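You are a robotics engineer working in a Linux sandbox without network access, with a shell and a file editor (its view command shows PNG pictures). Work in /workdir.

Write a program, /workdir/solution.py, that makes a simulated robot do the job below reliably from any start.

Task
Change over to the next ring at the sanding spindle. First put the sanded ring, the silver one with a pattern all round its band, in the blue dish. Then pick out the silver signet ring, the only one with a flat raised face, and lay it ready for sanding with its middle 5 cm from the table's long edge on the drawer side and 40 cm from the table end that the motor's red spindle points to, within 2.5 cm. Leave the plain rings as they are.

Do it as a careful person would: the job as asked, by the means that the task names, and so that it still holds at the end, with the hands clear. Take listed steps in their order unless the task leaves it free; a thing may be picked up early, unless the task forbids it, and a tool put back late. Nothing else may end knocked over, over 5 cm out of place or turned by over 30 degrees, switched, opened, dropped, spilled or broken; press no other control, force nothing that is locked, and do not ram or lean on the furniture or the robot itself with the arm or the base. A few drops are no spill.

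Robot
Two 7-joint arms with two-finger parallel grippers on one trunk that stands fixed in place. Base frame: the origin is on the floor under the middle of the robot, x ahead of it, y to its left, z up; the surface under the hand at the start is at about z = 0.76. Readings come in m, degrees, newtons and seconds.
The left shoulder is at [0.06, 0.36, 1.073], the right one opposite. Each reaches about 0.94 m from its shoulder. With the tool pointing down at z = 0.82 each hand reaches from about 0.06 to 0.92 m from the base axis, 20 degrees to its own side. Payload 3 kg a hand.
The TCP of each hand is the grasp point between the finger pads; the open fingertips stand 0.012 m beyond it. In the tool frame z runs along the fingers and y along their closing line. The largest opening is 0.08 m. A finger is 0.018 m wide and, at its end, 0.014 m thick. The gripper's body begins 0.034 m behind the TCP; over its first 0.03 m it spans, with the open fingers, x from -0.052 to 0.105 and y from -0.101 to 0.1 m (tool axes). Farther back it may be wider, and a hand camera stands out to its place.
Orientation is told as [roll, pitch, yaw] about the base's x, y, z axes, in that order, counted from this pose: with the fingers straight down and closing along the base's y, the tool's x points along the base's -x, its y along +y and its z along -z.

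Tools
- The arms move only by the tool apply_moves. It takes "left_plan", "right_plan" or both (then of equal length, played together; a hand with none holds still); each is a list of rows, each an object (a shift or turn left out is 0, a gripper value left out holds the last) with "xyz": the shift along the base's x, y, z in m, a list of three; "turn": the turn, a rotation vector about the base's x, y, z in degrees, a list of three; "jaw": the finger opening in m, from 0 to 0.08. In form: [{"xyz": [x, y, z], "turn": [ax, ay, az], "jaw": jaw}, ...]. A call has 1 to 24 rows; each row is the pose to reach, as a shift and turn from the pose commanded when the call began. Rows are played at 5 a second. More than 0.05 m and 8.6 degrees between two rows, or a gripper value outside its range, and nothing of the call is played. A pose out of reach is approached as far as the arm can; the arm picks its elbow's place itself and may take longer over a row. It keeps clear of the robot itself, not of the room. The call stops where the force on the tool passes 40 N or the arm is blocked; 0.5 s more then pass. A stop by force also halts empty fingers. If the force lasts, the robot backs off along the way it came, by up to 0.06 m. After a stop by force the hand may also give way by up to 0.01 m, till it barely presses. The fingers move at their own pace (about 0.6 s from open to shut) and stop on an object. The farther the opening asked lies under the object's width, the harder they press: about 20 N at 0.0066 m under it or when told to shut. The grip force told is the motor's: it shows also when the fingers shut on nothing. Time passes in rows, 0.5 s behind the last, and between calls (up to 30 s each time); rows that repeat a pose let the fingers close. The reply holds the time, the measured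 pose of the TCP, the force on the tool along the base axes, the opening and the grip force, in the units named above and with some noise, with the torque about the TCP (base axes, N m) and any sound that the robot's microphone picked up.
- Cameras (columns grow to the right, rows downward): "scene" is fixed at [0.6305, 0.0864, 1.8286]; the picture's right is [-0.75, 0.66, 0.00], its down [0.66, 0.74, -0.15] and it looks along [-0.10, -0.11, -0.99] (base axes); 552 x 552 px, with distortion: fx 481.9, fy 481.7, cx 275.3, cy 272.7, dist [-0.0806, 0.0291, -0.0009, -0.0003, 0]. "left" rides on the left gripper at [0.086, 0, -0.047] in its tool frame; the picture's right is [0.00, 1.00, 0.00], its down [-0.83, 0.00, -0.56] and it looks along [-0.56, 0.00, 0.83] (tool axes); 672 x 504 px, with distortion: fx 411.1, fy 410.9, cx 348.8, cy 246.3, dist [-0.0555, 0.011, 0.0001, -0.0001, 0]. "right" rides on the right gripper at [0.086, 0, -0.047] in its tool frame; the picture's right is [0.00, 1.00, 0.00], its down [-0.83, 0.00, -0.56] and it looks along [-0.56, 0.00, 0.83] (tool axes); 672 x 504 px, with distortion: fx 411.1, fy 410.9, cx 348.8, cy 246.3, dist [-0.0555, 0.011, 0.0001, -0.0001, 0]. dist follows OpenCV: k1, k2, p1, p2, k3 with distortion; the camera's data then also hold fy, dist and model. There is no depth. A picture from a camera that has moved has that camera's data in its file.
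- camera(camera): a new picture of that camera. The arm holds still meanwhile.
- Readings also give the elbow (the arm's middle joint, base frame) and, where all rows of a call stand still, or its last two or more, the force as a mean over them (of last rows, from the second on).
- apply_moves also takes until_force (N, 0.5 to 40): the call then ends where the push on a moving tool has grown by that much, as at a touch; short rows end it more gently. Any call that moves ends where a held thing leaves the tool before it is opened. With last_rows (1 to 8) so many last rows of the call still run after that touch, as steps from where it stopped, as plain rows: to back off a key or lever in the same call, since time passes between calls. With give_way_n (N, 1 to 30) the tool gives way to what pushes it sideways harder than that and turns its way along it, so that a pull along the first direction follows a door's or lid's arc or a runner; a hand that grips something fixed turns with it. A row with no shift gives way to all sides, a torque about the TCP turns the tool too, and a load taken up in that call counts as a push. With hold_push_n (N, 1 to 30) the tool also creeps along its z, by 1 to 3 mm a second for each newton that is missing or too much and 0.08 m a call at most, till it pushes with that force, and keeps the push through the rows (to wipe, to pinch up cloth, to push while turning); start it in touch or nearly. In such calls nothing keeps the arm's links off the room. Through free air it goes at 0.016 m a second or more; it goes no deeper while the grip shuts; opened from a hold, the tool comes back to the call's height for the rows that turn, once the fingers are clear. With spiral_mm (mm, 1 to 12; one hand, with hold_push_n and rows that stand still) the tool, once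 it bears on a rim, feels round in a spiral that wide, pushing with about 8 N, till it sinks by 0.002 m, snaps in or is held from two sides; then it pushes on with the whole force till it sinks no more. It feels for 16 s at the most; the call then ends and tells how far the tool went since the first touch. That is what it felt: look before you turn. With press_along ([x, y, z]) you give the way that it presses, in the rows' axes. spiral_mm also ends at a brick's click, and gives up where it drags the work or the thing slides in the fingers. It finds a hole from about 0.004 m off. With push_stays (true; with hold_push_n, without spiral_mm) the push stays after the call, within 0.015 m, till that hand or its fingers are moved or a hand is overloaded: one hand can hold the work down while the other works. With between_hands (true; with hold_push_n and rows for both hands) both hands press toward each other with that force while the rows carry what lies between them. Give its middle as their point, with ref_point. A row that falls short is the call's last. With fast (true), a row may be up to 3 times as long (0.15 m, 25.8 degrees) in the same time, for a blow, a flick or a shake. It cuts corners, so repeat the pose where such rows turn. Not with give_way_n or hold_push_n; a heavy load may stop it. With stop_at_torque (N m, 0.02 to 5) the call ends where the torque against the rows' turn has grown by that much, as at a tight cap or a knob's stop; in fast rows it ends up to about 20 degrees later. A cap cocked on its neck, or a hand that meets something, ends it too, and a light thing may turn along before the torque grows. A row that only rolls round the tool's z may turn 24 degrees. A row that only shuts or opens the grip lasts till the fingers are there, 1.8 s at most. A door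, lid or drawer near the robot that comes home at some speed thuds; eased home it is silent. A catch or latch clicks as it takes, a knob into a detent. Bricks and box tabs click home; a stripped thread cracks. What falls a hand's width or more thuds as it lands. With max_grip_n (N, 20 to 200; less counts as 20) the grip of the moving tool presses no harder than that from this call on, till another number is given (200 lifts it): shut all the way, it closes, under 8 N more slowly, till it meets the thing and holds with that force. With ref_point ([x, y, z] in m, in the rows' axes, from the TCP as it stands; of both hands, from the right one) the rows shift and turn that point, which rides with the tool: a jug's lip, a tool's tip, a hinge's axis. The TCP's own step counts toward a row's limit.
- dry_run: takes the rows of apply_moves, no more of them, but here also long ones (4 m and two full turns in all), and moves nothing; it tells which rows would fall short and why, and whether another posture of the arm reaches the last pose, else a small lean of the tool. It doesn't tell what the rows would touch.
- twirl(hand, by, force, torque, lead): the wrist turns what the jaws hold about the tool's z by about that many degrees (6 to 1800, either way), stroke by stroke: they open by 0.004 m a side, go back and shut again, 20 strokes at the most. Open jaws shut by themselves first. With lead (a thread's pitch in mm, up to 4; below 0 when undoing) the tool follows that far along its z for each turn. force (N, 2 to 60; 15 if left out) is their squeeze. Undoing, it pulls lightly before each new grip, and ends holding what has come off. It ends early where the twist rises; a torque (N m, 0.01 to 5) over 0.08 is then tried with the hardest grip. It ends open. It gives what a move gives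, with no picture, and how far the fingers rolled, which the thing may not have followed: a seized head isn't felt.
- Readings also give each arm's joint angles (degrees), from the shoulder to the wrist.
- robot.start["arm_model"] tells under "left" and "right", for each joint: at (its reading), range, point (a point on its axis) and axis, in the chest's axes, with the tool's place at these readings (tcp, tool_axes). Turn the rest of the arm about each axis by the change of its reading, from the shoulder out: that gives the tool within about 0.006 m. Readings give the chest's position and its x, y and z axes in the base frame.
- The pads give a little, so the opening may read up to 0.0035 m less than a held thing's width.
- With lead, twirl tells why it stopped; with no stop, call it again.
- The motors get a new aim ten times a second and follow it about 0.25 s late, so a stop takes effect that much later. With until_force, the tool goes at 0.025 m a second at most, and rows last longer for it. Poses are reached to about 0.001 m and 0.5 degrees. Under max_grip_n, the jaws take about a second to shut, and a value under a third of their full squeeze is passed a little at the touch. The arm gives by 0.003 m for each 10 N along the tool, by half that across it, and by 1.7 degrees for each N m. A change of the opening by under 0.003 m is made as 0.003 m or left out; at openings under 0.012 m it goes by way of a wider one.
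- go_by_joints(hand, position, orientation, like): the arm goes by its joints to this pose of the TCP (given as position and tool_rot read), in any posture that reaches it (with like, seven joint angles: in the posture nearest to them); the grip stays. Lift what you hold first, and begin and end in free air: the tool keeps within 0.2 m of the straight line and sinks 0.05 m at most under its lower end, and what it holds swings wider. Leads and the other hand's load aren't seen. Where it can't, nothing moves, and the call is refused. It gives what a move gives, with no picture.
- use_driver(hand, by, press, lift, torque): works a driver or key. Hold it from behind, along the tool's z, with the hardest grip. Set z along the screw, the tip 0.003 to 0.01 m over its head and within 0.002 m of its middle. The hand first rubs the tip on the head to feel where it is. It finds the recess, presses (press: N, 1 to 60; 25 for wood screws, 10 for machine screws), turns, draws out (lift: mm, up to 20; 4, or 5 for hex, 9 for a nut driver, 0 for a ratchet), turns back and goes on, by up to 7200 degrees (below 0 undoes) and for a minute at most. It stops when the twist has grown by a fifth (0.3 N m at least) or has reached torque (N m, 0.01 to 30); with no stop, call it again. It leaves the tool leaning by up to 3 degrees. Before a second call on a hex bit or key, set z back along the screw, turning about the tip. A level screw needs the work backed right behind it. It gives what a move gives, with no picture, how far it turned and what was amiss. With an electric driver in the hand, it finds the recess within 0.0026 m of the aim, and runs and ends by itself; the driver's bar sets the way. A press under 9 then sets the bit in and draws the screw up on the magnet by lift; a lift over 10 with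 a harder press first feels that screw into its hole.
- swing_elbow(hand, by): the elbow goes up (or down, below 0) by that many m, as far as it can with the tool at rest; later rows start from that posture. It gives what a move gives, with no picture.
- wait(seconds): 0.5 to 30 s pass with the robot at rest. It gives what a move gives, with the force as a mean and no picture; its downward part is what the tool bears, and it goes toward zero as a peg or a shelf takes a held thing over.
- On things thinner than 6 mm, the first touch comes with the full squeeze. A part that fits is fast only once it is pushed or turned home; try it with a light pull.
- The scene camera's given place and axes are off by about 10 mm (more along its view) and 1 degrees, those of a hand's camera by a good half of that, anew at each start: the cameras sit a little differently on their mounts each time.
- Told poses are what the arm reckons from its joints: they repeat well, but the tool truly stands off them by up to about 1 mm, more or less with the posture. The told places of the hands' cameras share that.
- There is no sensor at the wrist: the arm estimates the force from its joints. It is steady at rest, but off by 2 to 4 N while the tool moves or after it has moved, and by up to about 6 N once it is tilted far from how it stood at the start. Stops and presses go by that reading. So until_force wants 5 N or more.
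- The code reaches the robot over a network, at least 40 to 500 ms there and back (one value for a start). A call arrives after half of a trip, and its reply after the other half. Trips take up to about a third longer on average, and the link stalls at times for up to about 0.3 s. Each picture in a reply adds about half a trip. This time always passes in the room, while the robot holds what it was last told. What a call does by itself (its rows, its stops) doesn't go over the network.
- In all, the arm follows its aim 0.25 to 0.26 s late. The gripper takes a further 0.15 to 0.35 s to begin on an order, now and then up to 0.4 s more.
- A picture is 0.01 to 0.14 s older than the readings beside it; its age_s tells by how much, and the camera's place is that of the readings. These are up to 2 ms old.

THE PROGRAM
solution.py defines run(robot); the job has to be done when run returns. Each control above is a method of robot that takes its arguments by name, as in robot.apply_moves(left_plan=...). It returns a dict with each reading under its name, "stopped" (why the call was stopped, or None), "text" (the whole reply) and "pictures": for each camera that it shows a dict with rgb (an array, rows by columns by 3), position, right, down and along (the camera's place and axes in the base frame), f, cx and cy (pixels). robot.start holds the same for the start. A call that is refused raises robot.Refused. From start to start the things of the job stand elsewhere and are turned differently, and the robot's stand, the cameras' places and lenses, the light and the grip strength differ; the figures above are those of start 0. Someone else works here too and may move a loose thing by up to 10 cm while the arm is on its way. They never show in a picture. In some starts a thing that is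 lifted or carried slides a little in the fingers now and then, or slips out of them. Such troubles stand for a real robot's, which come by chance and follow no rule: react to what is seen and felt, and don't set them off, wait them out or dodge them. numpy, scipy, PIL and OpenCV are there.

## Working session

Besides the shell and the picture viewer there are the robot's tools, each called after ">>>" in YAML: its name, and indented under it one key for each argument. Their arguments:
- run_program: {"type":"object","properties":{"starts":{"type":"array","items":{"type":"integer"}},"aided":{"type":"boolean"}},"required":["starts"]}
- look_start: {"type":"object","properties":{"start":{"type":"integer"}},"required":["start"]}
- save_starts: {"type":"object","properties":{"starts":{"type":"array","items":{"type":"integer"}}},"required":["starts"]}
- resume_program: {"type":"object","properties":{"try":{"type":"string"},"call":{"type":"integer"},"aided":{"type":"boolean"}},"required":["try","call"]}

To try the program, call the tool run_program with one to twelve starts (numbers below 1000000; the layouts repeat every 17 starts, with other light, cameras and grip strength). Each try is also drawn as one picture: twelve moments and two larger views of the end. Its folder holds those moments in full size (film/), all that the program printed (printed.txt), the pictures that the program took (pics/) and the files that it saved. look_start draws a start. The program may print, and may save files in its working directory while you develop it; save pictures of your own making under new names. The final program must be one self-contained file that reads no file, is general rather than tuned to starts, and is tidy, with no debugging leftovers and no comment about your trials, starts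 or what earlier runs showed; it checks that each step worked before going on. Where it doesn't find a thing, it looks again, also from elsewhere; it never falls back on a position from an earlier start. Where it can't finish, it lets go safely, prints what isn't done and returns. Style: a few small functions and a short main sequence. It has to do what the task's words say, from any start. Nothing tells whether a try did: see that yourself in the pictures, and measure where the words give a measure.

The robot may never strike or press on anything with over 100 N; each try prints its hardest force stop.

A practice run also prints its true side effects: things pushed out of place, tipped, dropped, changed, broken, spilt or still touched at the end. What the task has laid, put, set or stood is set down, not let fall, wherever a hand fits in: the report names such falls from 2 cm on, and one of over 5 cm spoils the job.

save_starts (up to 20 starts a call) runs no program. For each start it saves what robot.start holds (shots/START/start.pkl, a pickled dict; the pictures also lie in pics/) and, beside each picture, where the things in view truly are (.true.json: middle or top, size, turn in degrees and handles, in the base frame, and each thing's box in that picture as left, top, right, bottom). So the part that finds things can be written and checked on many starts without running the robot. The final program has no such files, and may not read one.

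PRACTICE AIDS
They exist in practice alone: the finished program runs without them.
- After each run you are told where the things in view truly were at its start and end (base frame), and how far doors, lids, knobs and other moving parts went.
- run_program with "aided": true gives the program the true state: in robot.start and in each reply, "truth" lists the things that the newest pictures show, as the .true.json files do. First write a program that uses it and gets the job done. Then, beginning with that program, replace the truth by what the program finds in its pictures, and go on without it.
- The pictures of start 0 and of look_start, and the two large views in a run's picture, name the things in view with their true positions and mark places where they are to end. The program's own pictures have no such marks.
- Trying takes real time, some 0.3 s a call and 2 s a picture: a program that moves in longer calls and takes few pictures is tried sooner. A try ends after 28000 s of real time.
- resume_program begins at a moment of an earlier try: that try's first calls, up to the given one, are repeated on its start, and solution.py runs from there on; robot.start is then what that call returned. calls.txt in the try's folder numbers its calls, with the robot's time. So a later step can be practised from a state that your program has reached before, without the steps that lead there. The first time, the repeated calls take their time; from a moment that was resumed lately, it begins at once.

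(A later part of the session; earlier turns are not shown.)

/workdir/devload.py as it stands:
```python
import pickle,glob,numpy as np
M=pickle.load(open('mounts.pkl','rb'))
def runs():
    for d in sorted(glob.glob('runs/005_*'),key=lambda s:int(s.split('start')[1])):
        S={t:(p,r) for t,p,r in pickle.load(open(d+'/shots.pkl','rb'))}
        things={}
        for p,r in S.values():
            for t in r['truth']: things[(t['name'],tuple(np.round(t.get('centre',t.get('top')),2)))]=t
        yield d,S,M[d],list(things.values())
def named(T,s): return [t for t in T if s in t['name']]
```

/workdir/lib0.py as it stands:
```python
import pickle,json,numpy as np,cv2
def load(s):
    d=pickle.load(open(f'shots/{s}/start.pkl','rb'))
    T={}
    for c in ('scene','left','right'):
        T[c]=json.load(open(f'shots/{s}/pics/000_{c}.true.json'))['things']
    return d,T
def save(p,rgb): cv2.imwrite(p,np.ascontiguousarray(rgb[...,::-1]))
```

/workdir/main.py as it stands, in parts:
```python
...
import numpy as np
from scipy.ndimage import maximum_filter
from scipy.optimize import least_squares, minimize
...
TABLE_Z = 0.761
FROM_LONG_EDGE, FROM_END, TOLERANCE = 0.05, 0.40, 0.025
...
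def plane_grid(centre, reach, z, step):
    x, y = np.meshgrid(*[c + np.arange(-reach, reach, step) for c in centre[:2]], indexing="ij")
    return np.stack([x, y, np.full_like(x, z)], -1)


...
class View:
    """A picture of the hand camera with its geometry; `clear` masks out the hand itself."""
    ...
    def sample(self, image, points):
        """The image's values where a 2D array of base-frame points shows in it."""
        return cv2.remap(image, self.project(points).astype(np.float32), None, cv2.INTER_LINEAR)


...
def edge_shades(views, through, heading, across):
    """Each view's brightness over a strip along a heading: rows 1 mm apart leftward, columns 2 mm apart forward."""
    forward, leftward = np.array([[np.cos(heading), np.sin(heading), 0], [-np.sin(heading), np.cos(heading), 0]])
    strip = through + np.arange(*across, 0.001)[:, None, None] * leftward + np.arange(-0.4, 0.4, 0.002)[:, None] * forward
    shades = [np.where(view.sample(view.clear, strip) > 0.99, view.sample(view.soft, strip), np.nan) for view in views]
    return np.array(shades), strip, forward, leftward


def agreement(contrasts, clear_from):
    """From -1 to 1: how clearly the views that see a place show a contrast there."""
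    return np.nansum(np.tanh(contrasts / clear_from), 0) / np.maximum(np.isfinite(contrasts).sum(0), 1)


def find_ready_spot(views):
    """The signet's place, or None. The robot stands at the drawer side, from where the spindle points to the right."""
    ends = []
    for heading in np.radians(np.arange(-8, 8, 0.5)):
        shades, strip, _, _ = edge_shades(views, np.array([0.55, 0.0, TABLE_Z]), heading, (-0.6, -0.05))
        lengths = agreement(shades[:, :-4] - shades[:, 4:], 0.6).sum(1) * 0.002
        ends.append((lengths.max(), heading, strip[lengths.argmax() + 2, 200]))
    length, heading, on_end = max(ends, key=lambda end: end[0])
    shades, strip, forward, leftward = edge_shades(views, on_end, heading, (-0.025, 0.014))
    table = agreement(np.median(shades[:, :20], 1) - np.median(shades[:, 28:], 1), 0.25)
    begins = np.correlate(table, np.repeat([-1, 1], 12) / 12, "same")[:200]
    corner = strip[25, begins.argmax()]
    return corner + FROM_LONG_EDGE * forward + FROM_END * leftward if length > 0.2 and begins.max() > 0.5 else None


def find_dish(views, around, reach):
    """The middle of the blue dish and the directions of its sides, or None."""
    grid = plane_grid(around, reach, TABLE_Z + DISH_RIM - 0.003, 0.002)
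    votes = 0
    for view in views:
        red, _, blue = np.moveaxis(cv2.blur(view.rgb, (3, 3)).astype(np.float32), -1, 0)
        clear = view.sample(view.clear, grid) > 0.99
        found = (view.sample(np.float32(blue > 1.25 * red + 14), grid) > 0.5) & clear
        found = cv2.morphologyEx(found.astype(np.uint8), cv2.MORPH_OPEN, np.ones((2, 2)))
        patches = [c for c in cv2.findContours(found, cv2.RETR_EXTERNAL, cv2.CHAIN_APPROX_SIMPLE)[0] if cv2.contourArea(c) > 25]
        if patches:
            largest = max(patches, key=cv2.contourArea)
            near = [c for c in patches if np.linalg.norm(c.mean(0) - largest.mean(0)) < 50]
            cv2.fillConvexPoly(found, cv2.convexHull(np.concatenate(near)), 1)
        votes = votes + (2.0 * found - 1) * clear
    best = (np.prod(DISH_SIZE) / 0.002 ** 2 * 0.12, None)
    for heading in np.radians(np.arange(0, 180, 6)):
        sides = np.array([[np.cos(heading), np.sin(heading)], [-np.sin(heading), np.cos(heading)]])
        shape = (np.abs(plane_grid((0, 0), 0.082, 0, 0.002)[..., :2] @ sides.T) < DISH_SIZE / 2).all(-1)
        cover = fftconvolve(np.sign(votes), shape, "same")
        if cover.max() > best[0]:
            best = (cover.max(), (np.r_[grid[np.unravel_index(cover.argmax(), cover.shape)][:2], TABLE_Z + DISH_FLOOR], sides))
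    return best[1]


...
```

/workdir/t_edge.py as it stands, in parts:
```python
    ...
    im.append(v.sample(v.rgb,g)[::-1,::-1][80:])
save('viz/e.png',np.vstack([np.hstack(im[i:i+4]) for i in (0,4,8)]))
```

>>> run_program:
  starts: [0,1,2]
  aided: true

```text
start 0: the program ran to its end; ended at 166 s after 95 calls; force stops 0; side effects: none; picture: runs/007_start0/film.png
truly, at the start (base frame, m): large patterned polished silver ring middle [0.502, 0.209, 0.767], turned 131.0 degrees; dish for sanded rings middle [0.819, -0.163, 0.769], turned -35.0 degrees; mid-size cast silver signet ring middle [0.747, -0.001, 0.769], turned -140.0 degrees; newspaper before the tray top [0.44, 0.2, 0.762], turned -90.0 degrees; sanding spindle middle [0.511, 0.368, 0.845], turned to 0.0 degrees (shut 0.0, open 360.0); kitchen scale middle [0.54, -0.16, 0.769], turned -94.0 degrees; kitchen scale tare button middle [0.45, -0.209, 0.779], slid to -0.0 (shut 0.0, open 0.002); dust tray middle [0.579, 0.329, 0.783], turned -87.0 degrees; brown wire scrap middle [0.495, 0.307, 0.765], turned -90.0 degrees; wire scrap middle [0.5, 0.348, 0.765], turned -90.0 degrees; small narrow plain cast silver ring middle [0.452, 0.292, 0.764], turned -90.0 degrees; upper newspaper sheet middle [0.59, 0.268, 0.761], its own corners [[0.393, 0.435, 0.761], [0.402, 0.091, 0.765], [0.787, 0.1, 0.764], [0.778, 0.445, 0.766]], 100% lying open; lower newspaper sheet middle [0.592, 0.29, 0.76], its own corners [[0.395, 0.441, 0.76], [0.42, 0.112, 0.76], [0.788, 0.139, 0.761], [0.764, 0.468, 0.761]], 100% lying open; wire scrap middle [0.555, 0.378, 0.765], turned -90.0 degrees; small narrow plain cast silver ring middle [0.553, 0.196, 0.765], turned -90.0 degrees; wire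 scrap middle [0.498, 0.385, 0.765], turned -90.0 degrees
truly, at the end (base frame, m): large patterned polished silver ring middle [0.825, -0.157, 0.771], turned 24.0 degrees; dish for sanded rings middle [0.819, -0.163, 0.769], turned -35.0 degrees; mid-size cast silver signet ring middle [0.45, 0.142, 0.765], turned -144.0 degrees; newspaper before the tray top [0.44, 0.2, 0.762], turned -90.0 degrees; mid-size wide plain polished silver ring middle [0.505, 0.159, 0.772], turned -166.0 degrees; mid-size wide plain polished silver ring middle [0.506, 0.146, 0.766], turned 147.0 degrees; mid-size wide plain cast silver ring middle [0.532, 0.137, 0.765], turned -90.0 degrees; small narrow plain cast silver ring middle [0.553, 0.196, 0.765], turned -90.0 degrees; paint brush middle [0.515, 0.005, 0.768], turned 6.0 degrees; small narrow plain cast silver ring middle [0.452, 0.292, 0.764], turned -90.0 degrees; brown wire scrap middle [0.593, 0.209, 0.762], turned -90.0 degrees; brown wire scrap middle [0.495, 0.307, 0.765], turned -90.0 degrees; upper newspaper sheet middle [0.59, 0.268, 0.761], its own corners [[0.393, 0.435, 0.761], [0.402, 0.091, 0.765], [0.787, 0.1, 0.764], [0.778, 0.445, 0.766]], 100% lying open; sanding spindle middle [0.511, 0.368, 0.845], turned to 0.0 degrees (shut 0.0, open 360.0); lower newspaper sheet middle [0.592, 0.29, 0.76], its own corners [[0.395, 0.441, 0.76], [0.42, 0.112, 0.76], [0.788, 0.139, 0.761], [0.764, 0.468, 0.761]], 100% lying open; wire scrap middle [0.5, 0.348, 0.765], turned -90.0 degrees
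truly, parts that move: sanding spindle turns from 0 (shut) to 360 (open) degrees: 0 at the start, 0 to 0 on the way, 0 at the end; kitchen scale tare button slides from 0 (shut) to 2 (open) mm: -0 at the start, -0 to -0 on the way, -0 at the end; pliers handle turns from 0 (shut) to 35 (open) degrees: 0 at the start, 0 to 0 on the way, 0 at the end
Done.

start 1: the program ran to its end; ended at 320 s after 197 calls; force stops 0; side effects: ring on the floor; ring was dropped, not set down; mid-size cast silver signet ring was let fall 72 cm into its place; picture: runs/007_start1/film.png
truly, at the start (base frame, m): large patterned polished silver ring middle [0.406, 0.153, 0.767], turned 5.0 degrees; dish for sanded rings middle [0.68, -0.268, 0.769], turned -174.0 degrees; mid-size cast silver signet ring middle [0.647, -0.051, 0.769], turned -140.0 degrees; newspaper before the tray top [0.34, 0.15, 0.762], turned -90.0 degrees; sanding spindle middle [0.411, 0.318, 0.845], turned to 0.0 degrees (shut 0.0, open 360.0); dust tray middle [0.479, 0.279, 0.783], turned -87.0 degrees; upper newspaper sheet middle [0.49, 0.218, 0.761], its own corners [[0.293, 0.385, 0.761], [0.302, 0.041, 0.765], [0.687, 0.05, 0.764], [0.678, 0.395, 0.766]], 100% lying open; lower newspaper sheet middle [0.492, 0.24, 0.76], its own corners [[0.295, 0.391, 0.76], [0.32, 0.062, 0.76], [0.688, 0.089, 0.761], [0.664, 0.418, 0.761]], 100% lying open; brown wire scrap middle [0.493, 0.159, 0.762], turned -90.0 degrees; small narrow plain cast silver ring middle [0.453, 0.146, 0.765], turned -90.0 degrees; wire scrap middle [0.455, 0.328, 0.765], turned -90.0 degrees; red polishing mop middle [0.585, 0.144, 0.769], turned -90.0 degrees; mid-size wide plain polished silver ring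 middle [0.405, 0.109, 0.772], turned -167.0 degrees; small narrow plain cast silver ring middle [0.352, 0.242, 0.764], turned -90.0 degrees; mid-size wide plain cast silver ring middle [0.432, 0.087, 0.765], turned -90.0 degrees; mid-size wide plain polished silver ring middle [0.406, 0.097, 0.766], turned 147.0 degrees
truly, at the end (base frame, m): large patterned polished silver ring middle [0.688, -0.265, 0.771], turned -69.0 degrees; dish for sanded rings middle [0.68, -0.268, 0.769], turned -174.0 degrees; mid-size cast silver signet ring middle [0.284, 0.089, 0.005], turned -88.0 degrees; newspaper before the tray top [0.34, 0.15, 0.762], turned -90.0 degrees; kitchen scale middle [0.44, -0.21, 0.769], turned -94.0 degrees; large wide plain cast silver ring middle [0.652, -0.083, 0.769], turned -73.0 degrees; paint brush middle [0.415, -0.045, 0.768], turned 6.0 degrees; casting dish middle [0.665, -0.05, 0.769], turned -86.0 degrees; small narrow plain cast silver ring middle [0.646, -0.018, 0.768], turned 153.0 degrees; kitchen scale tare button middle [0.35, -0.259, 0.779], slid to -0.0 (shut 0.0, open 0.002); mid-size wide plain cast silver ring middle [0.432, 0.087, 0.765], turned -90.0 degrees; mid-size wide plain polished silver ring middle [0.406, 0.097, 0.766], turned 147.0 degrees; mid-size wide plain polished silver ring middle [0.405, 0.109, 0.772], turned -167.0 degrees; red polishing mop middle [0.585, 0.144, 0.769], turned -90.0 degrees; small narrow plain cast silver ring middle [0.453, 0.146, 0.765], turned -90.0 degrees; brown wire scrap middle [0.493, 0.159, 0.762], turned -90.0 degrees
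truly, parts that move: sanding spindle turns from 0 (shut) to 360 (open) degrees: 0 at the start, 0 to 0 on the way, 0 at the end; kitchen scale tare button slides from 0 (shut) to 2 (open) mm: -0 at the start, -0 to -0 on the way, -0 at the end; table drawer slides from 0 (shut) to 330 (open) mm: 92 at the start, 92 to 92 on the way, 92 at the end
Not done: lay the signet ring ready (the signet ring was not found).

start 2: the program ran to its end; ended at 149 s after 97 calls; force stops 0; side effects: none; picture: runs/007_start2/film.png
truly, at the start (base frame, m): large patterned polished silver ring middle [0.47, 0.1, 0.767], turned -90.0 degrees; dish for sanded rings middle [0.75, -0.256, 0.769], turned -77.0 degrees; mid-size cast silver signet ring middle [0.697, -0.101, 0.769], turned -140.0 degrees; newspaper before the tray top [0.39, 0.1, 0.762], turned -90.0 degrees; kitchen scale middle [0.49, -0.26, 0.769], turned -94.0 degrees; sanding spindle middle [0.461, 0.268, 0.845], turned to 0.0 degrees (shut 0.0, open 360.0); kitchen scale tare button middle [0.4, -0.309, 0.779], slid to -0.0 (shut 0.0, open 0.002); dust tray middle [0.529, 0.229, 0.783], turned -87.0 degrees; paint brush middle [0.465, -0.095, 0.768], turned 6.0 degrees; lower newspaper sheet middle [0.542, 0.19, 0.76], its own corners [[0.345, 0.341, 0.76], [0.369, 0.012, 0.76], [0.738, 0.039, 0.761], [0.714, 0.368, 0.761]], 100% lying open; upper newspaper sheet middle [0.54, 0.168, 0.761], its own corners [[0.343, 0.335, 0.761], [0.352, -0.009, 0.765], [0.737, 0.0, 0.764], [0.728, 0.345, 0.766]], 100% lying open; red polishing mop middle [0.635, 0.094, 0.769], turned -90.0 degrees; brown wire scrap middle [0.543, 0.109, 0.762], turned -90.0 degrees; small narrow plain cast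 silver ring middle [0.503, 0.096, 0.765], turned -90.0 degrees; large wide plain cast silver ring middle [0.702, -0.133, 0.769], turned -73.0 degrees; small narrow plain cast silver ring middle [0.402, 0.192, 0.764], turned -90.0 degrees
truly, at the end (base frame, m): large patterned polished silver ring middle [0.755, -0.255, 0.771], turned -114.0 degrees; dish for sanded rings middle [0.75, -0.256, 0.769], turned -77.0 degrees; mid-size cast silver signet ring middle [0.4, 0.041, 0.765], turned 127.0 degrees; newspaper before the tray top [0.39, 0.1, 0.762], turned -90.0 degrees; mid-size wide plain polished silver ring middle [0.455, 0.059, 0.772], turned -167.0 degrees; mid-size wide plain polished silver ring middle [0.456, 0.046, 0.766], turned 147.0 degrees; mid-size wide plain cast silver ring middle [0.482, 0.037, 0.765], turned -90.0 degrees; paint brush middle [0.465, -0.095, 0.768], turned 6.0 degrees; small narrow plain cast silver ring middle [0.503, 0.096, 0.765], turned -90.0 degrees; small narrow plain cast silver ring middle [0.402, 0.192, 0.764], turned -90.0 degrees; brown wire scrap middle [0.543, 0.109, 0.762], turned -90.0 degrees; upper newspaper sheet middle [0.54, 0.168, 0.761], its own corners [[0.343, 0.335, 0.761], [0.352, -0.009, 0.765], [0.737, 0.0, 0.764], [0.728, 0.345, 0.766]], 100% lying open; sanding spindle middle [0.461, 0.268, 0.845], turned to 0.0 degrees (shut 0.0, open 360.0); lower newspaper sheet middle [0.542, 0.19, 0.76], its own corners [[0.345, 0.341, 0.76], [0.369, 0.012, 0.76], [0.738, 0.039, 0.761], [0.714, 0.368, 0.761]], 100% lying open; dust tray middle [0.529, 0.229, 0.783], turned -87.0 degrees; red polishing mop middle [0.635, 0.094, 0.769], turned -90.0 degrees
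truly, parts that move: sanding spindle turns from 0 (shut) to 360 (open) degrees: 0 at the start, 0 to 0 on the way, 0 at the end; kitchen scale tare button slides from 0 (shut) to 2 (open) mm: -0 at the start, -0 to -0 on the way, -0 at the end
Done.
```

```bash
cd /workdir && cut -c1-420 runs/007_start1/log.txt | head -75
```

```text
      TRUTH large patterned polished silver ring ((0.406, 0.153, 0.767), 0)
      TRUTH dish for sanded rings ((0.68, -0.268, 0.769), 0)
      TRUTH mid-size cast silver signet ring ((0.647, -0.051, 0.769), 6)
      TRUTH casting dish ((0.665, -0.05, 0.769), 0)
fit_mount ((V3, V4, V5, V6), [0.5498, 0.1557, 0.761]) -> [-0.0004, -0.0008, -0.001, 0.0017, -0.0022, -0.0063] [1.5s]
calibrate (H, (V0, V1, V2, V3)) -> None [1.7s]
find_ready_spot ((V0, V1, V2, V3)) -> [0.284, 0.089, 0.761] [3.8s]
find_dish ((V0, V1, V2, V3), (0.6, -0.1), 0.42) -> ([0.686, -0.266, 0.764], [[0.9945, 0.1045], [-0.1045, 0.9945]]) [0.4s]
scan (H, [0.364, 0.189, 0.761], 0.32, 0.2, 0.13) -> arr(2446, 3) [5.7s]
inspect (H, [0.407, 0.154, 0.769]) -> ((Ring([0.4067, 0.152, 0.7742] r11.4 s0.02 q0.97 p0.160), Ring([0.4327, 0.0858, 0.7708] r10.8 s0.01 q0.87 p0.017), Ring([0.4539, 0.1453, 0.7691] r9.9 s0.01 q0.89 p0.018), Ring([0.4072, 0.0958, 0.7718] r10.9 s0.03 q0.60 p0.034), Ring([0.3524, 0.2417, 0.7674] r9.9 s0.01 q0.81 p0.028)), (V10, V11, V12)) [1.1s]
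find_dish ((V10, V11, V12), [0.4067, 0.152, 0.7742], 0.15) -> None [0.0s]
scan (H, [0.4067, 0.152, 0.7742], 0.2, 0.07, 0.055) -> arr(1105, 3) [0.9s]
roomiest_pose (H, [0.4067, 0.152, 0.7607], 0.0035, 0.03029, arr(2461, 3), (0, -7, -14)) -> ([0.4063, 0.1487, 0.7775], 84, -14) [0.1s]
   gaps [ 7.5 14.7 20.  16.4 18.  20.1 48.6]
   mv#18 t58.4 5 {} 0.03028927206151598 [0.3765, 0.1629, 0.9001] [0.4, 10.0, 45.1] w 0.0308 g 0.1 F [0.6, 0.3, -0.2]  
   mv#19 t60.7 8 {}  [0.406, 0.1395, 0.8162] [-0.4, -14.0, 84.0] w 0.0308 g 0.0 F [0.1, -0.7, 0.0]  
sighted_shift (V16, Ring([0.4067, 0.152, 0.7742] r11.4 s0.02 q0.97 p0.160)) -> [0.0003, -0.0001, 0.0] [0.0s]
   mv#20 t62.5 3 {}  [0.4061, 0.1438, 0.7965] [0.1, -13.8, 84.3] w 0.0308 g 0.1 F [1.3, -0.9, 0.9]  
   mv#21 t63.6 2 {}  [0.4062, 0.1437, 0.7977] [0.3, -14.3, 83.7] w 0.0308 g 0.0 F [0.6, -0.9, 0.2]  
   mv#22 t66.0 8 {'until_force': 7}  [0.4058, 0.1478, 0.7774] [-0.2, -14.4, 83.9] w 0.0308 g 0.1 F [0.4, -1.3, 0.3]  
   mv#23 t68.2 5 {} 0.0 [0.4059, 0.1477, 0.7775] [-0.2, -14.4, 83.9] w 0.023 g 23.9 F [0.3, -1.3, 0.2]  
   mv#24 t70.0 5 {}  [0.4054, 0.1401, 0.8084] [-0.2, -14.4, 83.9] w 0.023 g 24.1 F [1.1, -2.0, -1.1]  
pick (H, patterned ring, Ring([0.4067, 0.152, 0.7742] r11.4 s0.02 q0.97 p0.160), (Ring([0.4327, 0.0858, 0.7708] r10.8 s0.01 q0.87 p0.017), Ring([0.4539, 0. -> [-0.0, -0.0006, 0.0173] [1.0s]
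   mv#25 t73.6 14 {}  [0.6861, -0.2662, 0.8086] [0.0, -14.5, 10.0] w 0.023 g 24.0 F [0.0, -0.4, -0.7]  
      TRUTH large patterned polished silver ring ((0.691, -0.265, 0.798), 0)
find_dish ((V17), [0.686, -0.266, 0.764], 0.22) -> ([0.688, -0.266, 0.764], [[0.9945, 0.1045], [-0.1045, 0.9945]]) [0.1s]
   mv#26 t75.1 2 {}  [0.6764, -0.267, 0.8088] [0.0, -14.1, 10.1] w 0.023 g 24.1 F [0.5, 0.5, -0.3]  
   mv#27 t77.0 6 {'until_force': 6}  [0.6827, -0.2657, 0.7867] [0.0, -14.1, 10.1] w 0.023 g 23.6 F [-0.1, -1.1, 0.2]  
   mv#28 t79.7 10 {'until_force': 5}  [0.6838, -0.2658, 0.7812] [0.0, -14.1, 10.1] w 0.023 g 23.8 F [0.0, -0.4, 1.7] stopped in row 9 (right hand): the force on the tool changed by as much as was asked; the commanded pose now lies on the row's line, as far along as the tool got 
   mv#29 t81.8 5 {} 0.033 [0.6839, -0.2658, 0.7812] [0.0, -14.1, 10.1] w 0.033 g 0.1 F [0.3, -0.3, 1.2]  
   mv#31 t86.9 5 {} 0.08 [0.6571, -0.2707, 0.8871] [0.0, -14.1, 10.1] w 0.0801 g 0.1 F [-0.4, -0.5, -1.0]  
set_down (H, [0.688, -0.266, 0.764], [-0.0, -0.0006, 0.0173], 10) -> None [0.0s]
      TRUTH large patterned polished silver ring ((0.688, -0.265, 0.771), 0)
inspect (H, [0.6571, -0.2707, 0.8871]) -> ((Ring([0.689, -0.2659, 0.7777] r11.4 s0.01 q1.00 p0.125)), (V18, V19, V20)) [0.7s]
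find_dish ((V18, V19, V20), [0.689, -0.2659, 0.7777], 0.15) -> ([0.685, -0.2639, 0.764], [[0.9945, 0.1045], [-0.1045, 0.9945]]) [0.0s]
scan (H, [0.284, 0.089, 0.761], 0.22, 0.08, 0.055) -> arr(40, 3) [0.8s]
inspect (H, [0.589, 0.145, 0.769]) -> ((Ring([0.5851, 0.1429, 0.7777] r11.9 s0.01 q0.97 p0.014)), (V24, V25, V26)) [0.6s]
inspect (H, [0.654, -0.083, 0.769]) -> ((Ring([0.6468, -0.0187, 0.7719] r10.2 s0.01 q0.69 p0.006), Ring([0.6528, -0.084, 0.7741] r11.2 s0.01 q0.81 p0.008), Ring([0.6487, -0.0512, 0.7732] r10.7 s0.20 q0.72 p0.007)), (V27, V28, V29)) [0.8s]
scan (H, [0.6487, -0.0512, 0.7732], 0.2, 0.07, 0.055) -> arr(2107, 3) [0.9s]
roomiest_pose (H, [0.6487, -0.0512, 0.7637], 0.0035, 0.02893, arr(3477, 3), (0, -7, -14)) -> ([0.6487, -0.0512, 0.7792], 52, 0) [0.1s]
   gaps [ 0.6  8.6 16.6 32.5 44.1 39.6 98.5]
   mv#47 t131.8 5 {} 0.02893048523357069 [0.6237, -0.0348, 0.8823] [-0.1, 10.1, 45.1] w 0.0292 g 0.1 F [1.1, -0.2, -0.7]  
   mv#48 t133.2 3 {}  [0.6489, -0.0512, 0.819] [0.0, 0.1, 51.9] w 0.0292 g 0.0 F [0.3, 0.1, -0.9]  
sighted_shift (V33, Ring([0.6487, -0.0512, 0.7732] r10.7 s0.20 q0.72 p0.007)) -> [0.0006, -0.0, 0.0] [0.0s]
   mv#49 t135.0 3 {}  [0.6491, -0.0512, 0.7994] [0.0, 0.0, 51.9] w 0.0292 g 0.0 F [1.0, 0.0, 1.2]  
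   mv#50 t136.1 2 {}  [0.6499, -0.0511, 0.7984] [0.1, 0.1, 51.9] w 0.0292 g 0.0 F [0.5, -0.3, -0.4]  
   mv#51 t138.4 8 {'until_force': 7}  [0.6497, -0.0505, 0.7789] [0.0, 0.1, 51.9] w 0.0292 g 0.1 F [0.7, -0.7, 0.9]  
   mv#52 t140.4 5 {} 0.0 [0.6497, -0.0505, 0.779] [0.1, 0.1, 51.9] w 0.0216 g 23.9 F [0.7, -0.7, 0.9]  
   mv#53 t142.1 5 {}  [0.6499, -0.0515, 0.809] [0.1, 0.1, 51.9] w 0.0216 g 24.0 F [1.8, -0.5, -0.3]  
pick (H, signet ring, Ring([0.6487, -0.0512, 0.7732] r10.7 s0.20 q0.72 p0.007), (Ring([0.6468, -0.0187, 0.7719] r10.2 s0.01 q0.69 p0.006), Ring([0.6528, -0 -> [0.0008, -0.0001, 0.0153] [1.1s]
roomiest_pose (H, [0.284, 0.089, 0.761], 0.0035, 0.034, arr(1490, 3), (0.1)) -> ([0.284, 0.089, 0.7765], 104, 0.1) [0.0s]
   gaps [43.3 38.8 34.2  8.8 26.2 49.1 41.3]
   mv#54 t145.1 11 {}  [0.2837, 0.0907, 0.8095] [-0.1, 0.1, 104.1] w 0.0216 g 24.4 F [1.6, 0.4, 0.1]  
   mv#55 t147.2 7 {'until_force': 6}  [0.2839, 0.0903, 0.7805] [-0.1, 0.1, 104.0] w 0.0216 g 24.2 F [0.3, 0.4, 0.7]  
   mv#56 t150.0 10 {'until_force': 5}  [0.2841, 0.0913, 0.7734] [-0.1, 0.1, 104.0] w 0.0216 g 24.5 F [0.6, 0.2, 1.2] stopped in row 10 (right hand): the force on the tool changed by as much as was asked; the commanded pose now lies on the row's line, as far along as the tool got 
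   mv#57 t152.1 5 {} 0.0316 [0.2841, 0.0913, 0.7735] [-0.1, 0.1, 104.0] w 0.0315 g 0.0 F [0.6, 0.2, 1.0]  ['heard: thud, thud']
   mv#59 t156.6 5 {} 0.08 [0.2834, 0.0907, 0.8904] [-0.1, 0.1, 104.0] w 0.0799 g 0.0 F [1.3, -0.6, -0.4]  
set_down (H, [0.284, 0.089, 0.761], [0.0008, -0.0001, 0.0153], 104) -> None [0.0s]
      TRUTH mid-size cast silver signet ring ((0.284, 0.089, 0.005), 6)
inspect (H, [0.2834, 0.0907, 0.8904]) -> ((), (V34, V35, V36)) [0.5s]
inspect (H, [0.313, -0.055, 0.769]) -> ((), (V41, V42, V43)) [0.5s]
inspect (H, [0.432, 0.085, 0.769]) -> ((Ring([0.4327, 0.0858, 0.7702] r10.9 s0.01 q0.95 p0.010), Ring([0.454, 0.1456, 0.7687] r9.8 s0.02 q0.87 p0.013), Ring([0.4069, 0.0957, 0.7713] r10.8 s0.05 q0.65 p0.008)), (V44, V45, V46)) [0.7s]
inspect (H, [0.354, 0.239, 0.769]) -> ((Ring([0.4542, 0.1456, 0.7689] r9.9 s0.01 q0.80 p0.017), Ring([0.3525, 0.2415, 0.7679] r9.8 s0.05 q0.89 p0.024)), (V47, V48, V49)) [0.9s]
inspect (H, [0.453, 0.143, 0.769]) -> ((Ring([0.4329, 0.0856, 0.7703] r10.9 s0.01 q0.89 p0.013), Ring([0.454, 0.1454, 0.7689] r9.9 s0.01 q0.95 p0.018), Ring([0.4072, 0.0956, 0.7711] r10.7 s0.05 q0.65 p0.018)), (V50, V51, V52)) [0.8s]
inspect (H, [0.355, -0.198, 0.769]) -> ((), (V53, V54, V55)) [0.6s]
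inspect (H, [0.588, 0.149, 0.769]) -> ((Ring([0.5853, 0.1431, 0.7772] r12.1 s0.01 q0.97 p0.014)), (V56, V57, V58)) [0.6s]
inspect (H, [0.349, -0.265, 0.769]) -> ((), (V59, V60, V61)) [0.7s]
inspect (H, [0.647, -0.019, 0.769]) -> ((Ring([0.6467, -0.0191, 0.7721] r10.2 s0.01 q0.76 p0.007), Ring([0.653, -0.0841, 0.7741] r11.2 s0.07 q0.55 p0.009)), (V62, V63, V64)) [0.8s]
inspect (H, [0.654, -0.084, 0.769]) -> ((Ring([0.6468, -0.019, 0.7722] r10.2 s0.01 q0.69 p0.006), Ring([0.6527, -0.0842, 0.7744] r11.2 s0.00 q0.76 p0.008)), (V65, V66, V67)) [0.8s]
inspect (H, [0.714, -0.095, 0.769]) -> ((Ring([0.6464, -0.0192, 0.7723] r10.1 s0.02 q0.83 p0.007), Ring([0.6527, -0.0841, 0.7737] r11.3 s0.04 q0.53 p0.009)), (V68, V69, V70)) [0.8s]
inspect (H, [0.695, -0.266, 0.769]) -> ((Ring([0.689, -0.2658, 0.7776] r11.4 s0.01 q1.00 p0.147)), (V71, V72, V73)) [0.8s]
inspect (H, [0.577, 0.236, 0.769]) -> ((Ring([0.5867, 0.1433, 0.7771] r11.1 s0.13 q0.44 p0.017)), (V78, V79, V80)) [0.6s]
inspect (H, [0.54, -0.151, 0.769]) -> ((), (V81, V82, V83)) [0.6s]
   mv#113 t320.2 5 {} 0.08 [0.5373, -0.1604, 0.8904] [-0.1, 0.0, 80.0] w 0.0799 g 0.1 F [1.3, -0.8, 0.4]  
```

View /workdir/runs/007_start1/film.png

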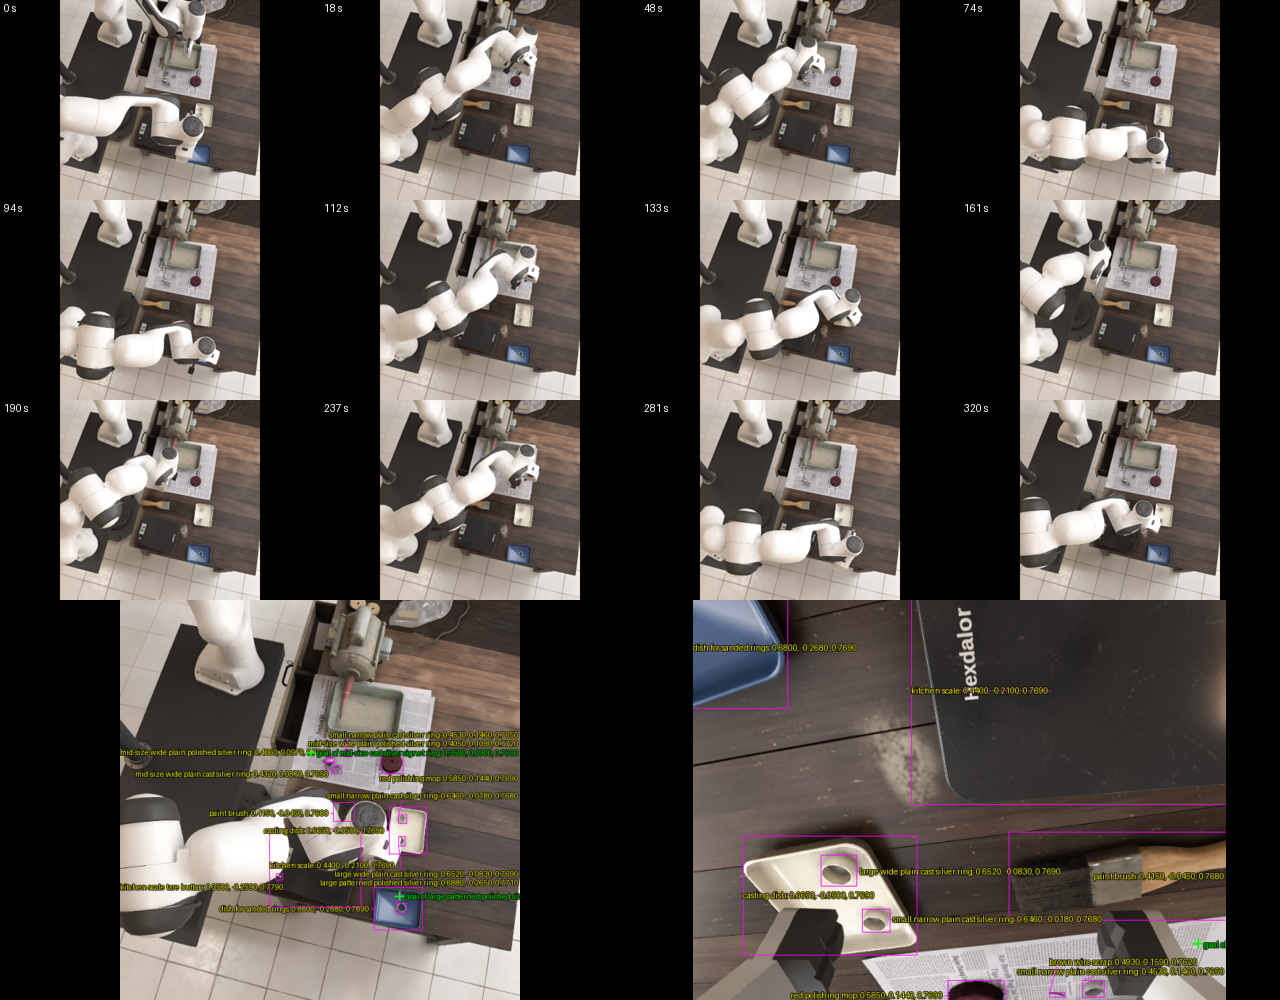

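```bash
cd /workdir && cat > dv.py <<'E'
import pickle,glob,numpy as np
from main import *
from lib0 import save
def loadv(d):
    V,L=pickle.load(open(d+'/views.pkl','rb'))
    m=[l[1] for l in L if l[0]=='mount'][0]
    out=[]
    for p,tcp,tool,jaw,truth in V:
        v=View(p,tcp,tool,jaw,m); v.truth=truth; out.append(v)
    return out,L
E
python3 - <<'E'
from dv import *
V,L=loadv('runs/007_start1')
g=plane_grid((0.35,-0.25),0.22,TABLE_Z,0.001)
save('viz/e.png',np.hstack([v.sample(v.rgb,g)[::-1,::-1] for v in V[1:4]]))
shades, strip, forward, leftward = edge_shades(V[:4], np.array([0.55,-0.31,TABLE_Z]), 0, (-0.025, 0.014))
c=np.median(shades[:, :20], 1) - np.median(shades[:, 28:], 1)
for i in range(20,110,4): print(round(strip[0,i,0],3),np.round(c[:,i],2))
E
```

```text
0.19 [nan nan nan nan]
0.198 [nan nan nan nan]
0.206 [nan nan nan nan]
0.214 [nan nan nan nan]
0.222 [nan nan nan nan]
0.23 [nan nan nan nan]
0.238 [ nan 0.18  nan  nan]
0.246 [ nan 0.19  nan  nan]
0.254 [ nan 0.18  nan  nan]
0.262 [ nan 0.18  nan  nan]
0.27 [ nan 0.21  nan  nan]
0.278 [ nan 0.21  nan  nan]
0.286 [ nan 0.21  nan  nan]
0.294 [ nan 0.21  nan  nan]
0.302 [ nan 0.56  nan  nan]
0.31 [ nan 0.59  nan  nan]
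0.318 [ nan 0.62 0.79  nan]
0.326 [ nan 0.76 0.91  nan]
0.334 [ nan 0.97 1.09  nan]
0.342 [ nan 1.16 1.27  nan]
0.35 [ nan 1.16 1.28  nan]
0.358 [ nan 1.17 1.27  nan]
0.366 [ nan 1.23 1.3   nan]
```

View /workdir/viz/e.png

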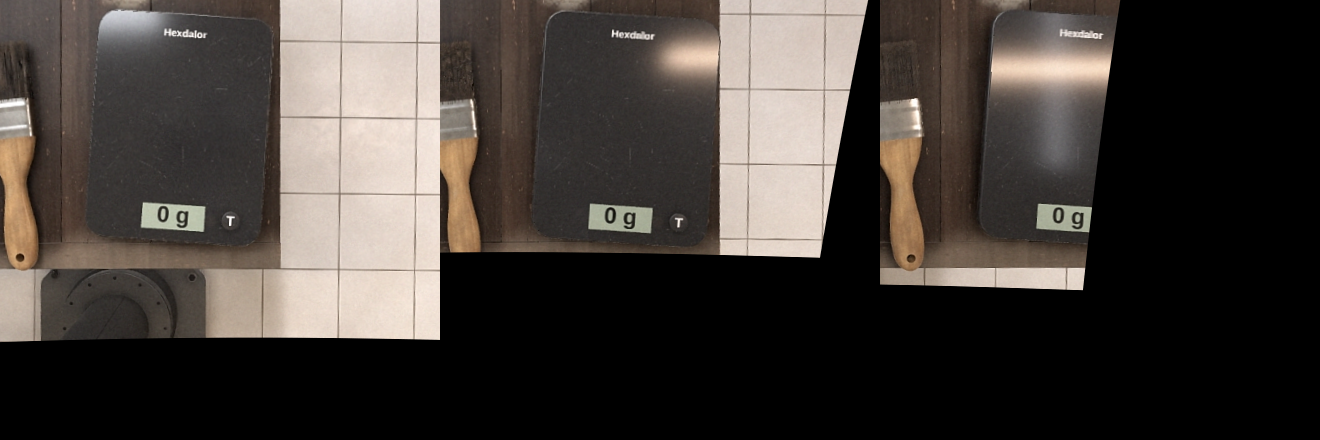

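```bash
cd /workdir && python3 - <<'E'
s=open('main.py').read()
a=s.index('    shades, strip, forward, leftward = edge_shades(views, on_end'); b=s.index('def find_dish')
s=s[:a]+'''    shades, strip, forward, leftward = edge_shades(views, on_end, heading, (-0.025, 0.30))
    on_table = agreement(np.median(shades[:, :20], 1) - np.median(shades[:, 28:38], 1), 0.6)
    before, after = median_filter(on_table, 5)[[np.arange(0, 200), np.arange(8, 208)],]
    long_edge = agreement(np.abs(shades[:, 28:, 5:205] - shades[:, 28:, 3:203]), 0.2).mean(0)
    corners = long_edge ** 2 * (after - before) * (1 - before)
    print('DBG',np.round(corners.max(),3),np.round(np.where(abs(np.arange(200)-corners.argmax())>4,corners,0).max(),3),end=' ')
    corner = strip[25, corners.argmax() + 4]
    return corner + FROM_LONG_EDGE * forward + FROM_END * leftward if length > 0.2 and corners.max() > 0.03 else None


'''+s[b:]
s=s.replace('import maximum_filter','import maximum_filter, median_filter')
open('main.py','w').write(s)
E
cat > t_ov.py <<'E'
from dv import *
from devload import *
import sys
def cases():
    if len(sys.argv)<2:
      for d,S,m,T in runs():
        yield d,[View(S[k][0],S[k][1]['p'],S[k][1]['R'],0.08,m) for k in ('o0','o1','o2')],np.array(named(T,'before')[0]['top'])
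    for d in sorted(glob.glob('runs/%s_*/views.pkl'%(sys.argv[1] if len(sys.argv)>1 else '007'))):
        V,L=loadv(d[:-10]); s=int(d.split('start')[1].split('/')[0])%17
        from lib0 import load
        T=load(s)[1]; yield d,V[:4],np.array([t for c in T for t in T[c] if 'before' in t['name']][0]['top'])
for d,V,o in cases():
    r=find_ready_spot(V)
    print(d,None if r is None else np.round((r-o-[0.01,-0.06,0])*1e3)[:2])
E
python3 t_ov.py
```

```text
DBG 0.378 0.016 runs/005_start0 [-2.  1.]
DBG 0.633 0.008 runs/005_start1 [0. 0.]
DBG 0.497 0.009 runs/005_start2 [-2. -0.]
DBG 0.509 0.011 runs/005_start3 [0. 2.]
DBG 0.537 0.008 runs/005_start4 [0. 2.]
DBG 0.612 0.008 runs/005_start5 [0. 0.]
DBG 0.406 0.008 runs/005_start6 [0. 0.]
DBG 0.359 0.026 runs/005_start8 [0. 1.]
DBG 0.595 0.011 runs/005_start9 [-2. -1.]
DBG 0.623 0.009 runs/005_start10 [ 0. -1.]
DBG 0.387 0.032 runs/005_start12 [0. 1.]
DBG 0.516 0.008 runs/005_start15 [0. 1.]
DBG 0.505 0.016 runs/007_start0/views.pkl [0. 1.]
DBG 0.27 0.018 runs/007_start1/views.pkl [ 0. -1.]
DBG 0.555 0.01 runs/007_start2/views.pkl [0. 1.]
```

```bash
cd /workdir && for s in 0 2; do grep -v inspect runs/007_start$s/log.txt | cut -c1-200 | grep -E "roomiest|gaps|TRUTH|sighted|until|fit_mount|ready| 0.0 \[" ; echo; done
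```

```text
      TRUTH large patterned polished silver ring ((0.502, 0.209, 0.767), 0)
      TRUTH dish for sanded rings ((0.819, -0.163, 0.769), 0)
      TRUTH mid-size cast silver signet ring ((0.747, -0.001, 0.769), 6)
      TRUTH casting dish ((0.765, 0.0, 0.769), 0)
fit_mount ((V3, V4, V5, V6), [0.5021, 0.1807, 0.761]) -> [0.0044, -0.0009, 0.0096, -0.0079, 0.0035, 0.0076] [0.8s]
find_ready_spot ((V0, V1, V2, V3)) -> [0.45, 0.141, 0.761] [3.9s]
roomiest_pose (H, [0.5014, 0.2086, 0.7612], 0.0035, 0.03018, arr(2109, 3), (0, -7, -14)) -> ([0.5014, 0.2086, 0.7767], 116, 0) [0.1s]
   gaps [ 6.3  5.3  5.7  1.8  9.  24.8 30. ]
sighted_shift (V16, Ring([0.5014, 0.2086, 0.7747] r11.3 s0.01 q0.96 p0.122)) -> [0.0, -0.0007, 0.0] [0.0s]
   mv#22 t68.9 8 {'until_force': 7}  [0.5017, 0.2075, 0.777] [-0.1, 0.2, 116.1] w 0.0304 g 0.1 F [0.7, 0.0, 1.0]  
   mv#23 t71.1 5 {} 0.0 [0.5018, 0.2075, 0.777] [-0.1, 0.2, 116.1] w 0.023 g 20.1 F [0.8, 0.0, 0.9]  
      TRUTH large patterned polished silver ring ((0.827, -0.159, 0.8), 0)
   mv#27 t81.1 6 {'until_force': 6}  [0.8233, -0.1582, 0.7847] [0.5, 0.2, 10.0] w 0.023 g 20.1 F [0.4, -1.1, 0.1]  
   mv#28 t83.8 10 {'until_force': 5}  [0.8243, -0.158, 0.7803] [0.5, 0.2, 10.0] w 0.023 g 20.1 F [1.0, -1.8, 0.8] stopped in row 9 (right hand): the force on the tool changed by as much as was asked; 
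      TRUTH large patterned polished silver ring ((0.825, -0.157, 0.771), 0)
roomiest_pose (H, [0.7472, -0.0009, 0.7642], 0.0035, 0.02885, arr(2860, 3), (0, -7, -14)) -> ([0.7472, -0.0009, 0.7797], 48, 0) [0.1s]
   gaps [ 0.1  8.1 16.1 33.1 45.3 39.1 99.1]
sighted_shift (V30, Ring([0.7472, -0.0009, 0.7737] r10.7 s0.20 q0.60 p0.008)) -> [0.0003, -0.0001, 0.0] [0.0s]
   mv#48 t133.6 8 {'until_force': 7}  [0.7477, -0.0007, 0.7798] [-0.3, -0.3, 48.1] w 0.0293 g 0.0 F [0.4, -0.9, -0.1]  
   mv#49 t135.9 5 {} 0.0 [0.7477, -0.0007, 0.7799] [-0.3, -0.3, 48.1] w 0.0215 g 19.7 F [0.4, -0.8, -0.2]  
roomiest_pose (H, [0.45, 0.141, 0.761], 0.0035, 0.034, arr(2327, 3), (-0.3)) -> ([0.45, 0.141, 0.7765], 44, -0.3) [0.0s]
   gaps [19.1 21.1 24.7 30.3 36.5 49.8 76.6]
   mv#52 t142.8 7 {'until_force': 6}  [0.4503, 0.1413, 0.7817] [0.1, -0.1, 44.1] w 0.0215 g 20.0 F [0.6, -0.4, -0.6]  
   mv#53 t145.7 10 {'until_force': 5}  [0.4508, 0.1423, 0.776] [0.1, -0.1, 44.0] w 0.0215 g 20.1 F [0.6, -0.6, 0.5] stopped in row 10 (right hand): the force on the tool changed by as much as was aske
      TRUTH mid-size cast silver signet ring ((0.45, 0.142, 0.765), 6)

      TRUTH large patterned polished silver ring ((0.47, 0.1, 0.767), 0)
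      TRUTH dish for sanded rings ((0.75, -0.256, 0.769), 0)
      TRUTH mid-size cast silver signet ring ((0.697, -0.101, 0.769), 6)
      TRUTH casting dish ((0.715, -0.1, 0.769), 0)
fit_mount ((V3, V4, V5, V6), [0.4445, 0.1296, 0.761]) -> [0.0, 0.0025, 0.0045, -0.0034, -0.0018, -0.0006] [1.1s]
find_ready_spot ((V0, V1, V2, V3)) -> [0.4, 0.041, 0.761] [3.8s]
roomiest_pose (H, [0.4694, 0.1007, 0.7602], 0.0035, 0.03034, arr(2207, 3), (0, -7, -14)) -> ([0.4667, 0.0987, 0.777], 36, -14) [0.1s]
   gaps [ 6.2 12.4  6.2  9.2 27.2 23.3 39.8]
sighted_shift (V16, Ring([0.4694, 0.1007, 0.7737] r11.4 s0.01 q0.98 p0.138)) -> [-0.0001, 0.0006, 0.0] [0.0s]
   mv#22 t59.1 8 {'until_force': 7}  [0.467, 0.0993, 0.7768] [0.2, -14.1, 36.0] w 0.0298 g 0.1 F [-0.5, -0.1, 1.1]  
   mv#23 t61.1 5 {} 0.0 [0.467, 0.0993, 0.7768] [0.2, -14.1, 36.0] w 0.0229 g 23.3 F [-0.3, 0.0, 1.1]  
      TRUTH large patterned polished silver ring ((0.758, -0.254, 0.796), 1)
   mv#29 t71.6 6 {'until_force': 6}  [0.7523, -0.2554, 0.7866] [-0.2, -14.0, 10.3] w 0.0229 g 23.2 F [-1.2, -0.3, 0.6]  
   mv#30 t73.7 10 {'until_force': 5}  [0.7537, -0.2547, 0.784] [-0.2, -14.0, 10.3] w 0.0229 g 23.0 F [-0.8, 0.0, 0.7] stopped in row 7 (right hand): the force on the tool changed by as much as was ask
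      TRUTH large patterned polished silver ring ((0.755, -0.255, 0.771), 0)
roomiest_pose (H, [0.6977, -0.0994, 0.7635], 0.0035, 0.0289, arr(3368, 3), (0, -7, -14)) -> ([0.7, -0.1017, 0.7803], 136, -14) [0.1s]
   gaps [ 1.7 11.6 19.3 29.8 49.3 23.8 87.8]
sighted_shift (V30, Ring([0.6977, -0.0994, 0.773] r10.7 s0.19 q0.71 p0.006)) -> [0.0003, -0.0001, 0.0] [0.0s]
   mv#50 t119.5 8 {'until_force': 7}  [0.7009, -0.1026, 0.7803] [0.2, -13.8, 135.8] w 0.0288 g 0.2 F [-0.8, 0.7, 0.4]  
   mv#51 t121.3 5 {} 0.0 [0.701, -0.1028, 0.7805] [0.2, -13.7, 136.1] w 0.0221 g 23.3 F [-1.0, 0.3, 0.9]  
roomiest_pose (H, [0.4, 0.041, 0.761], 0.0035, 0.034, arr(1764, 3), (-13.7)) -> ([0.3977, 0.0388, 0.7778], 44, -13.7) [0.0s]
   gaps [ 24.1  31.1  36.3  46.4  52.2  63.2 106.7]
   mv#54 t128.4 7 {'until_force': 6}  [0.3954, 0.038, 0.7829] [-0.1, -13.7, 43.8] w 0.0221 g 23.2 F [-0.2, -0.7, 0.2]  
   mv#55 t131.1 10 {'until_force': 5}  [0.3966, 0.039, 0.776] [-0.1, -13.8, 43.8] w 0.0221 g 23.0 F [-0.2, -0.7, 2.6] stopped in row 10 (right hand): the force on the tool changed by as much as was as
      TRUTH mid-size cast silver signet ring ((0.4, 0.041, 0.765), 6)
```

```bash
cd /workdir && sed -i "/print('DBG'/d; s/corners.max() > 0.03/corners.max() > 0.1/" main.py && cat main.py dbg.py > solution.py
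```

```text
(no output)
```

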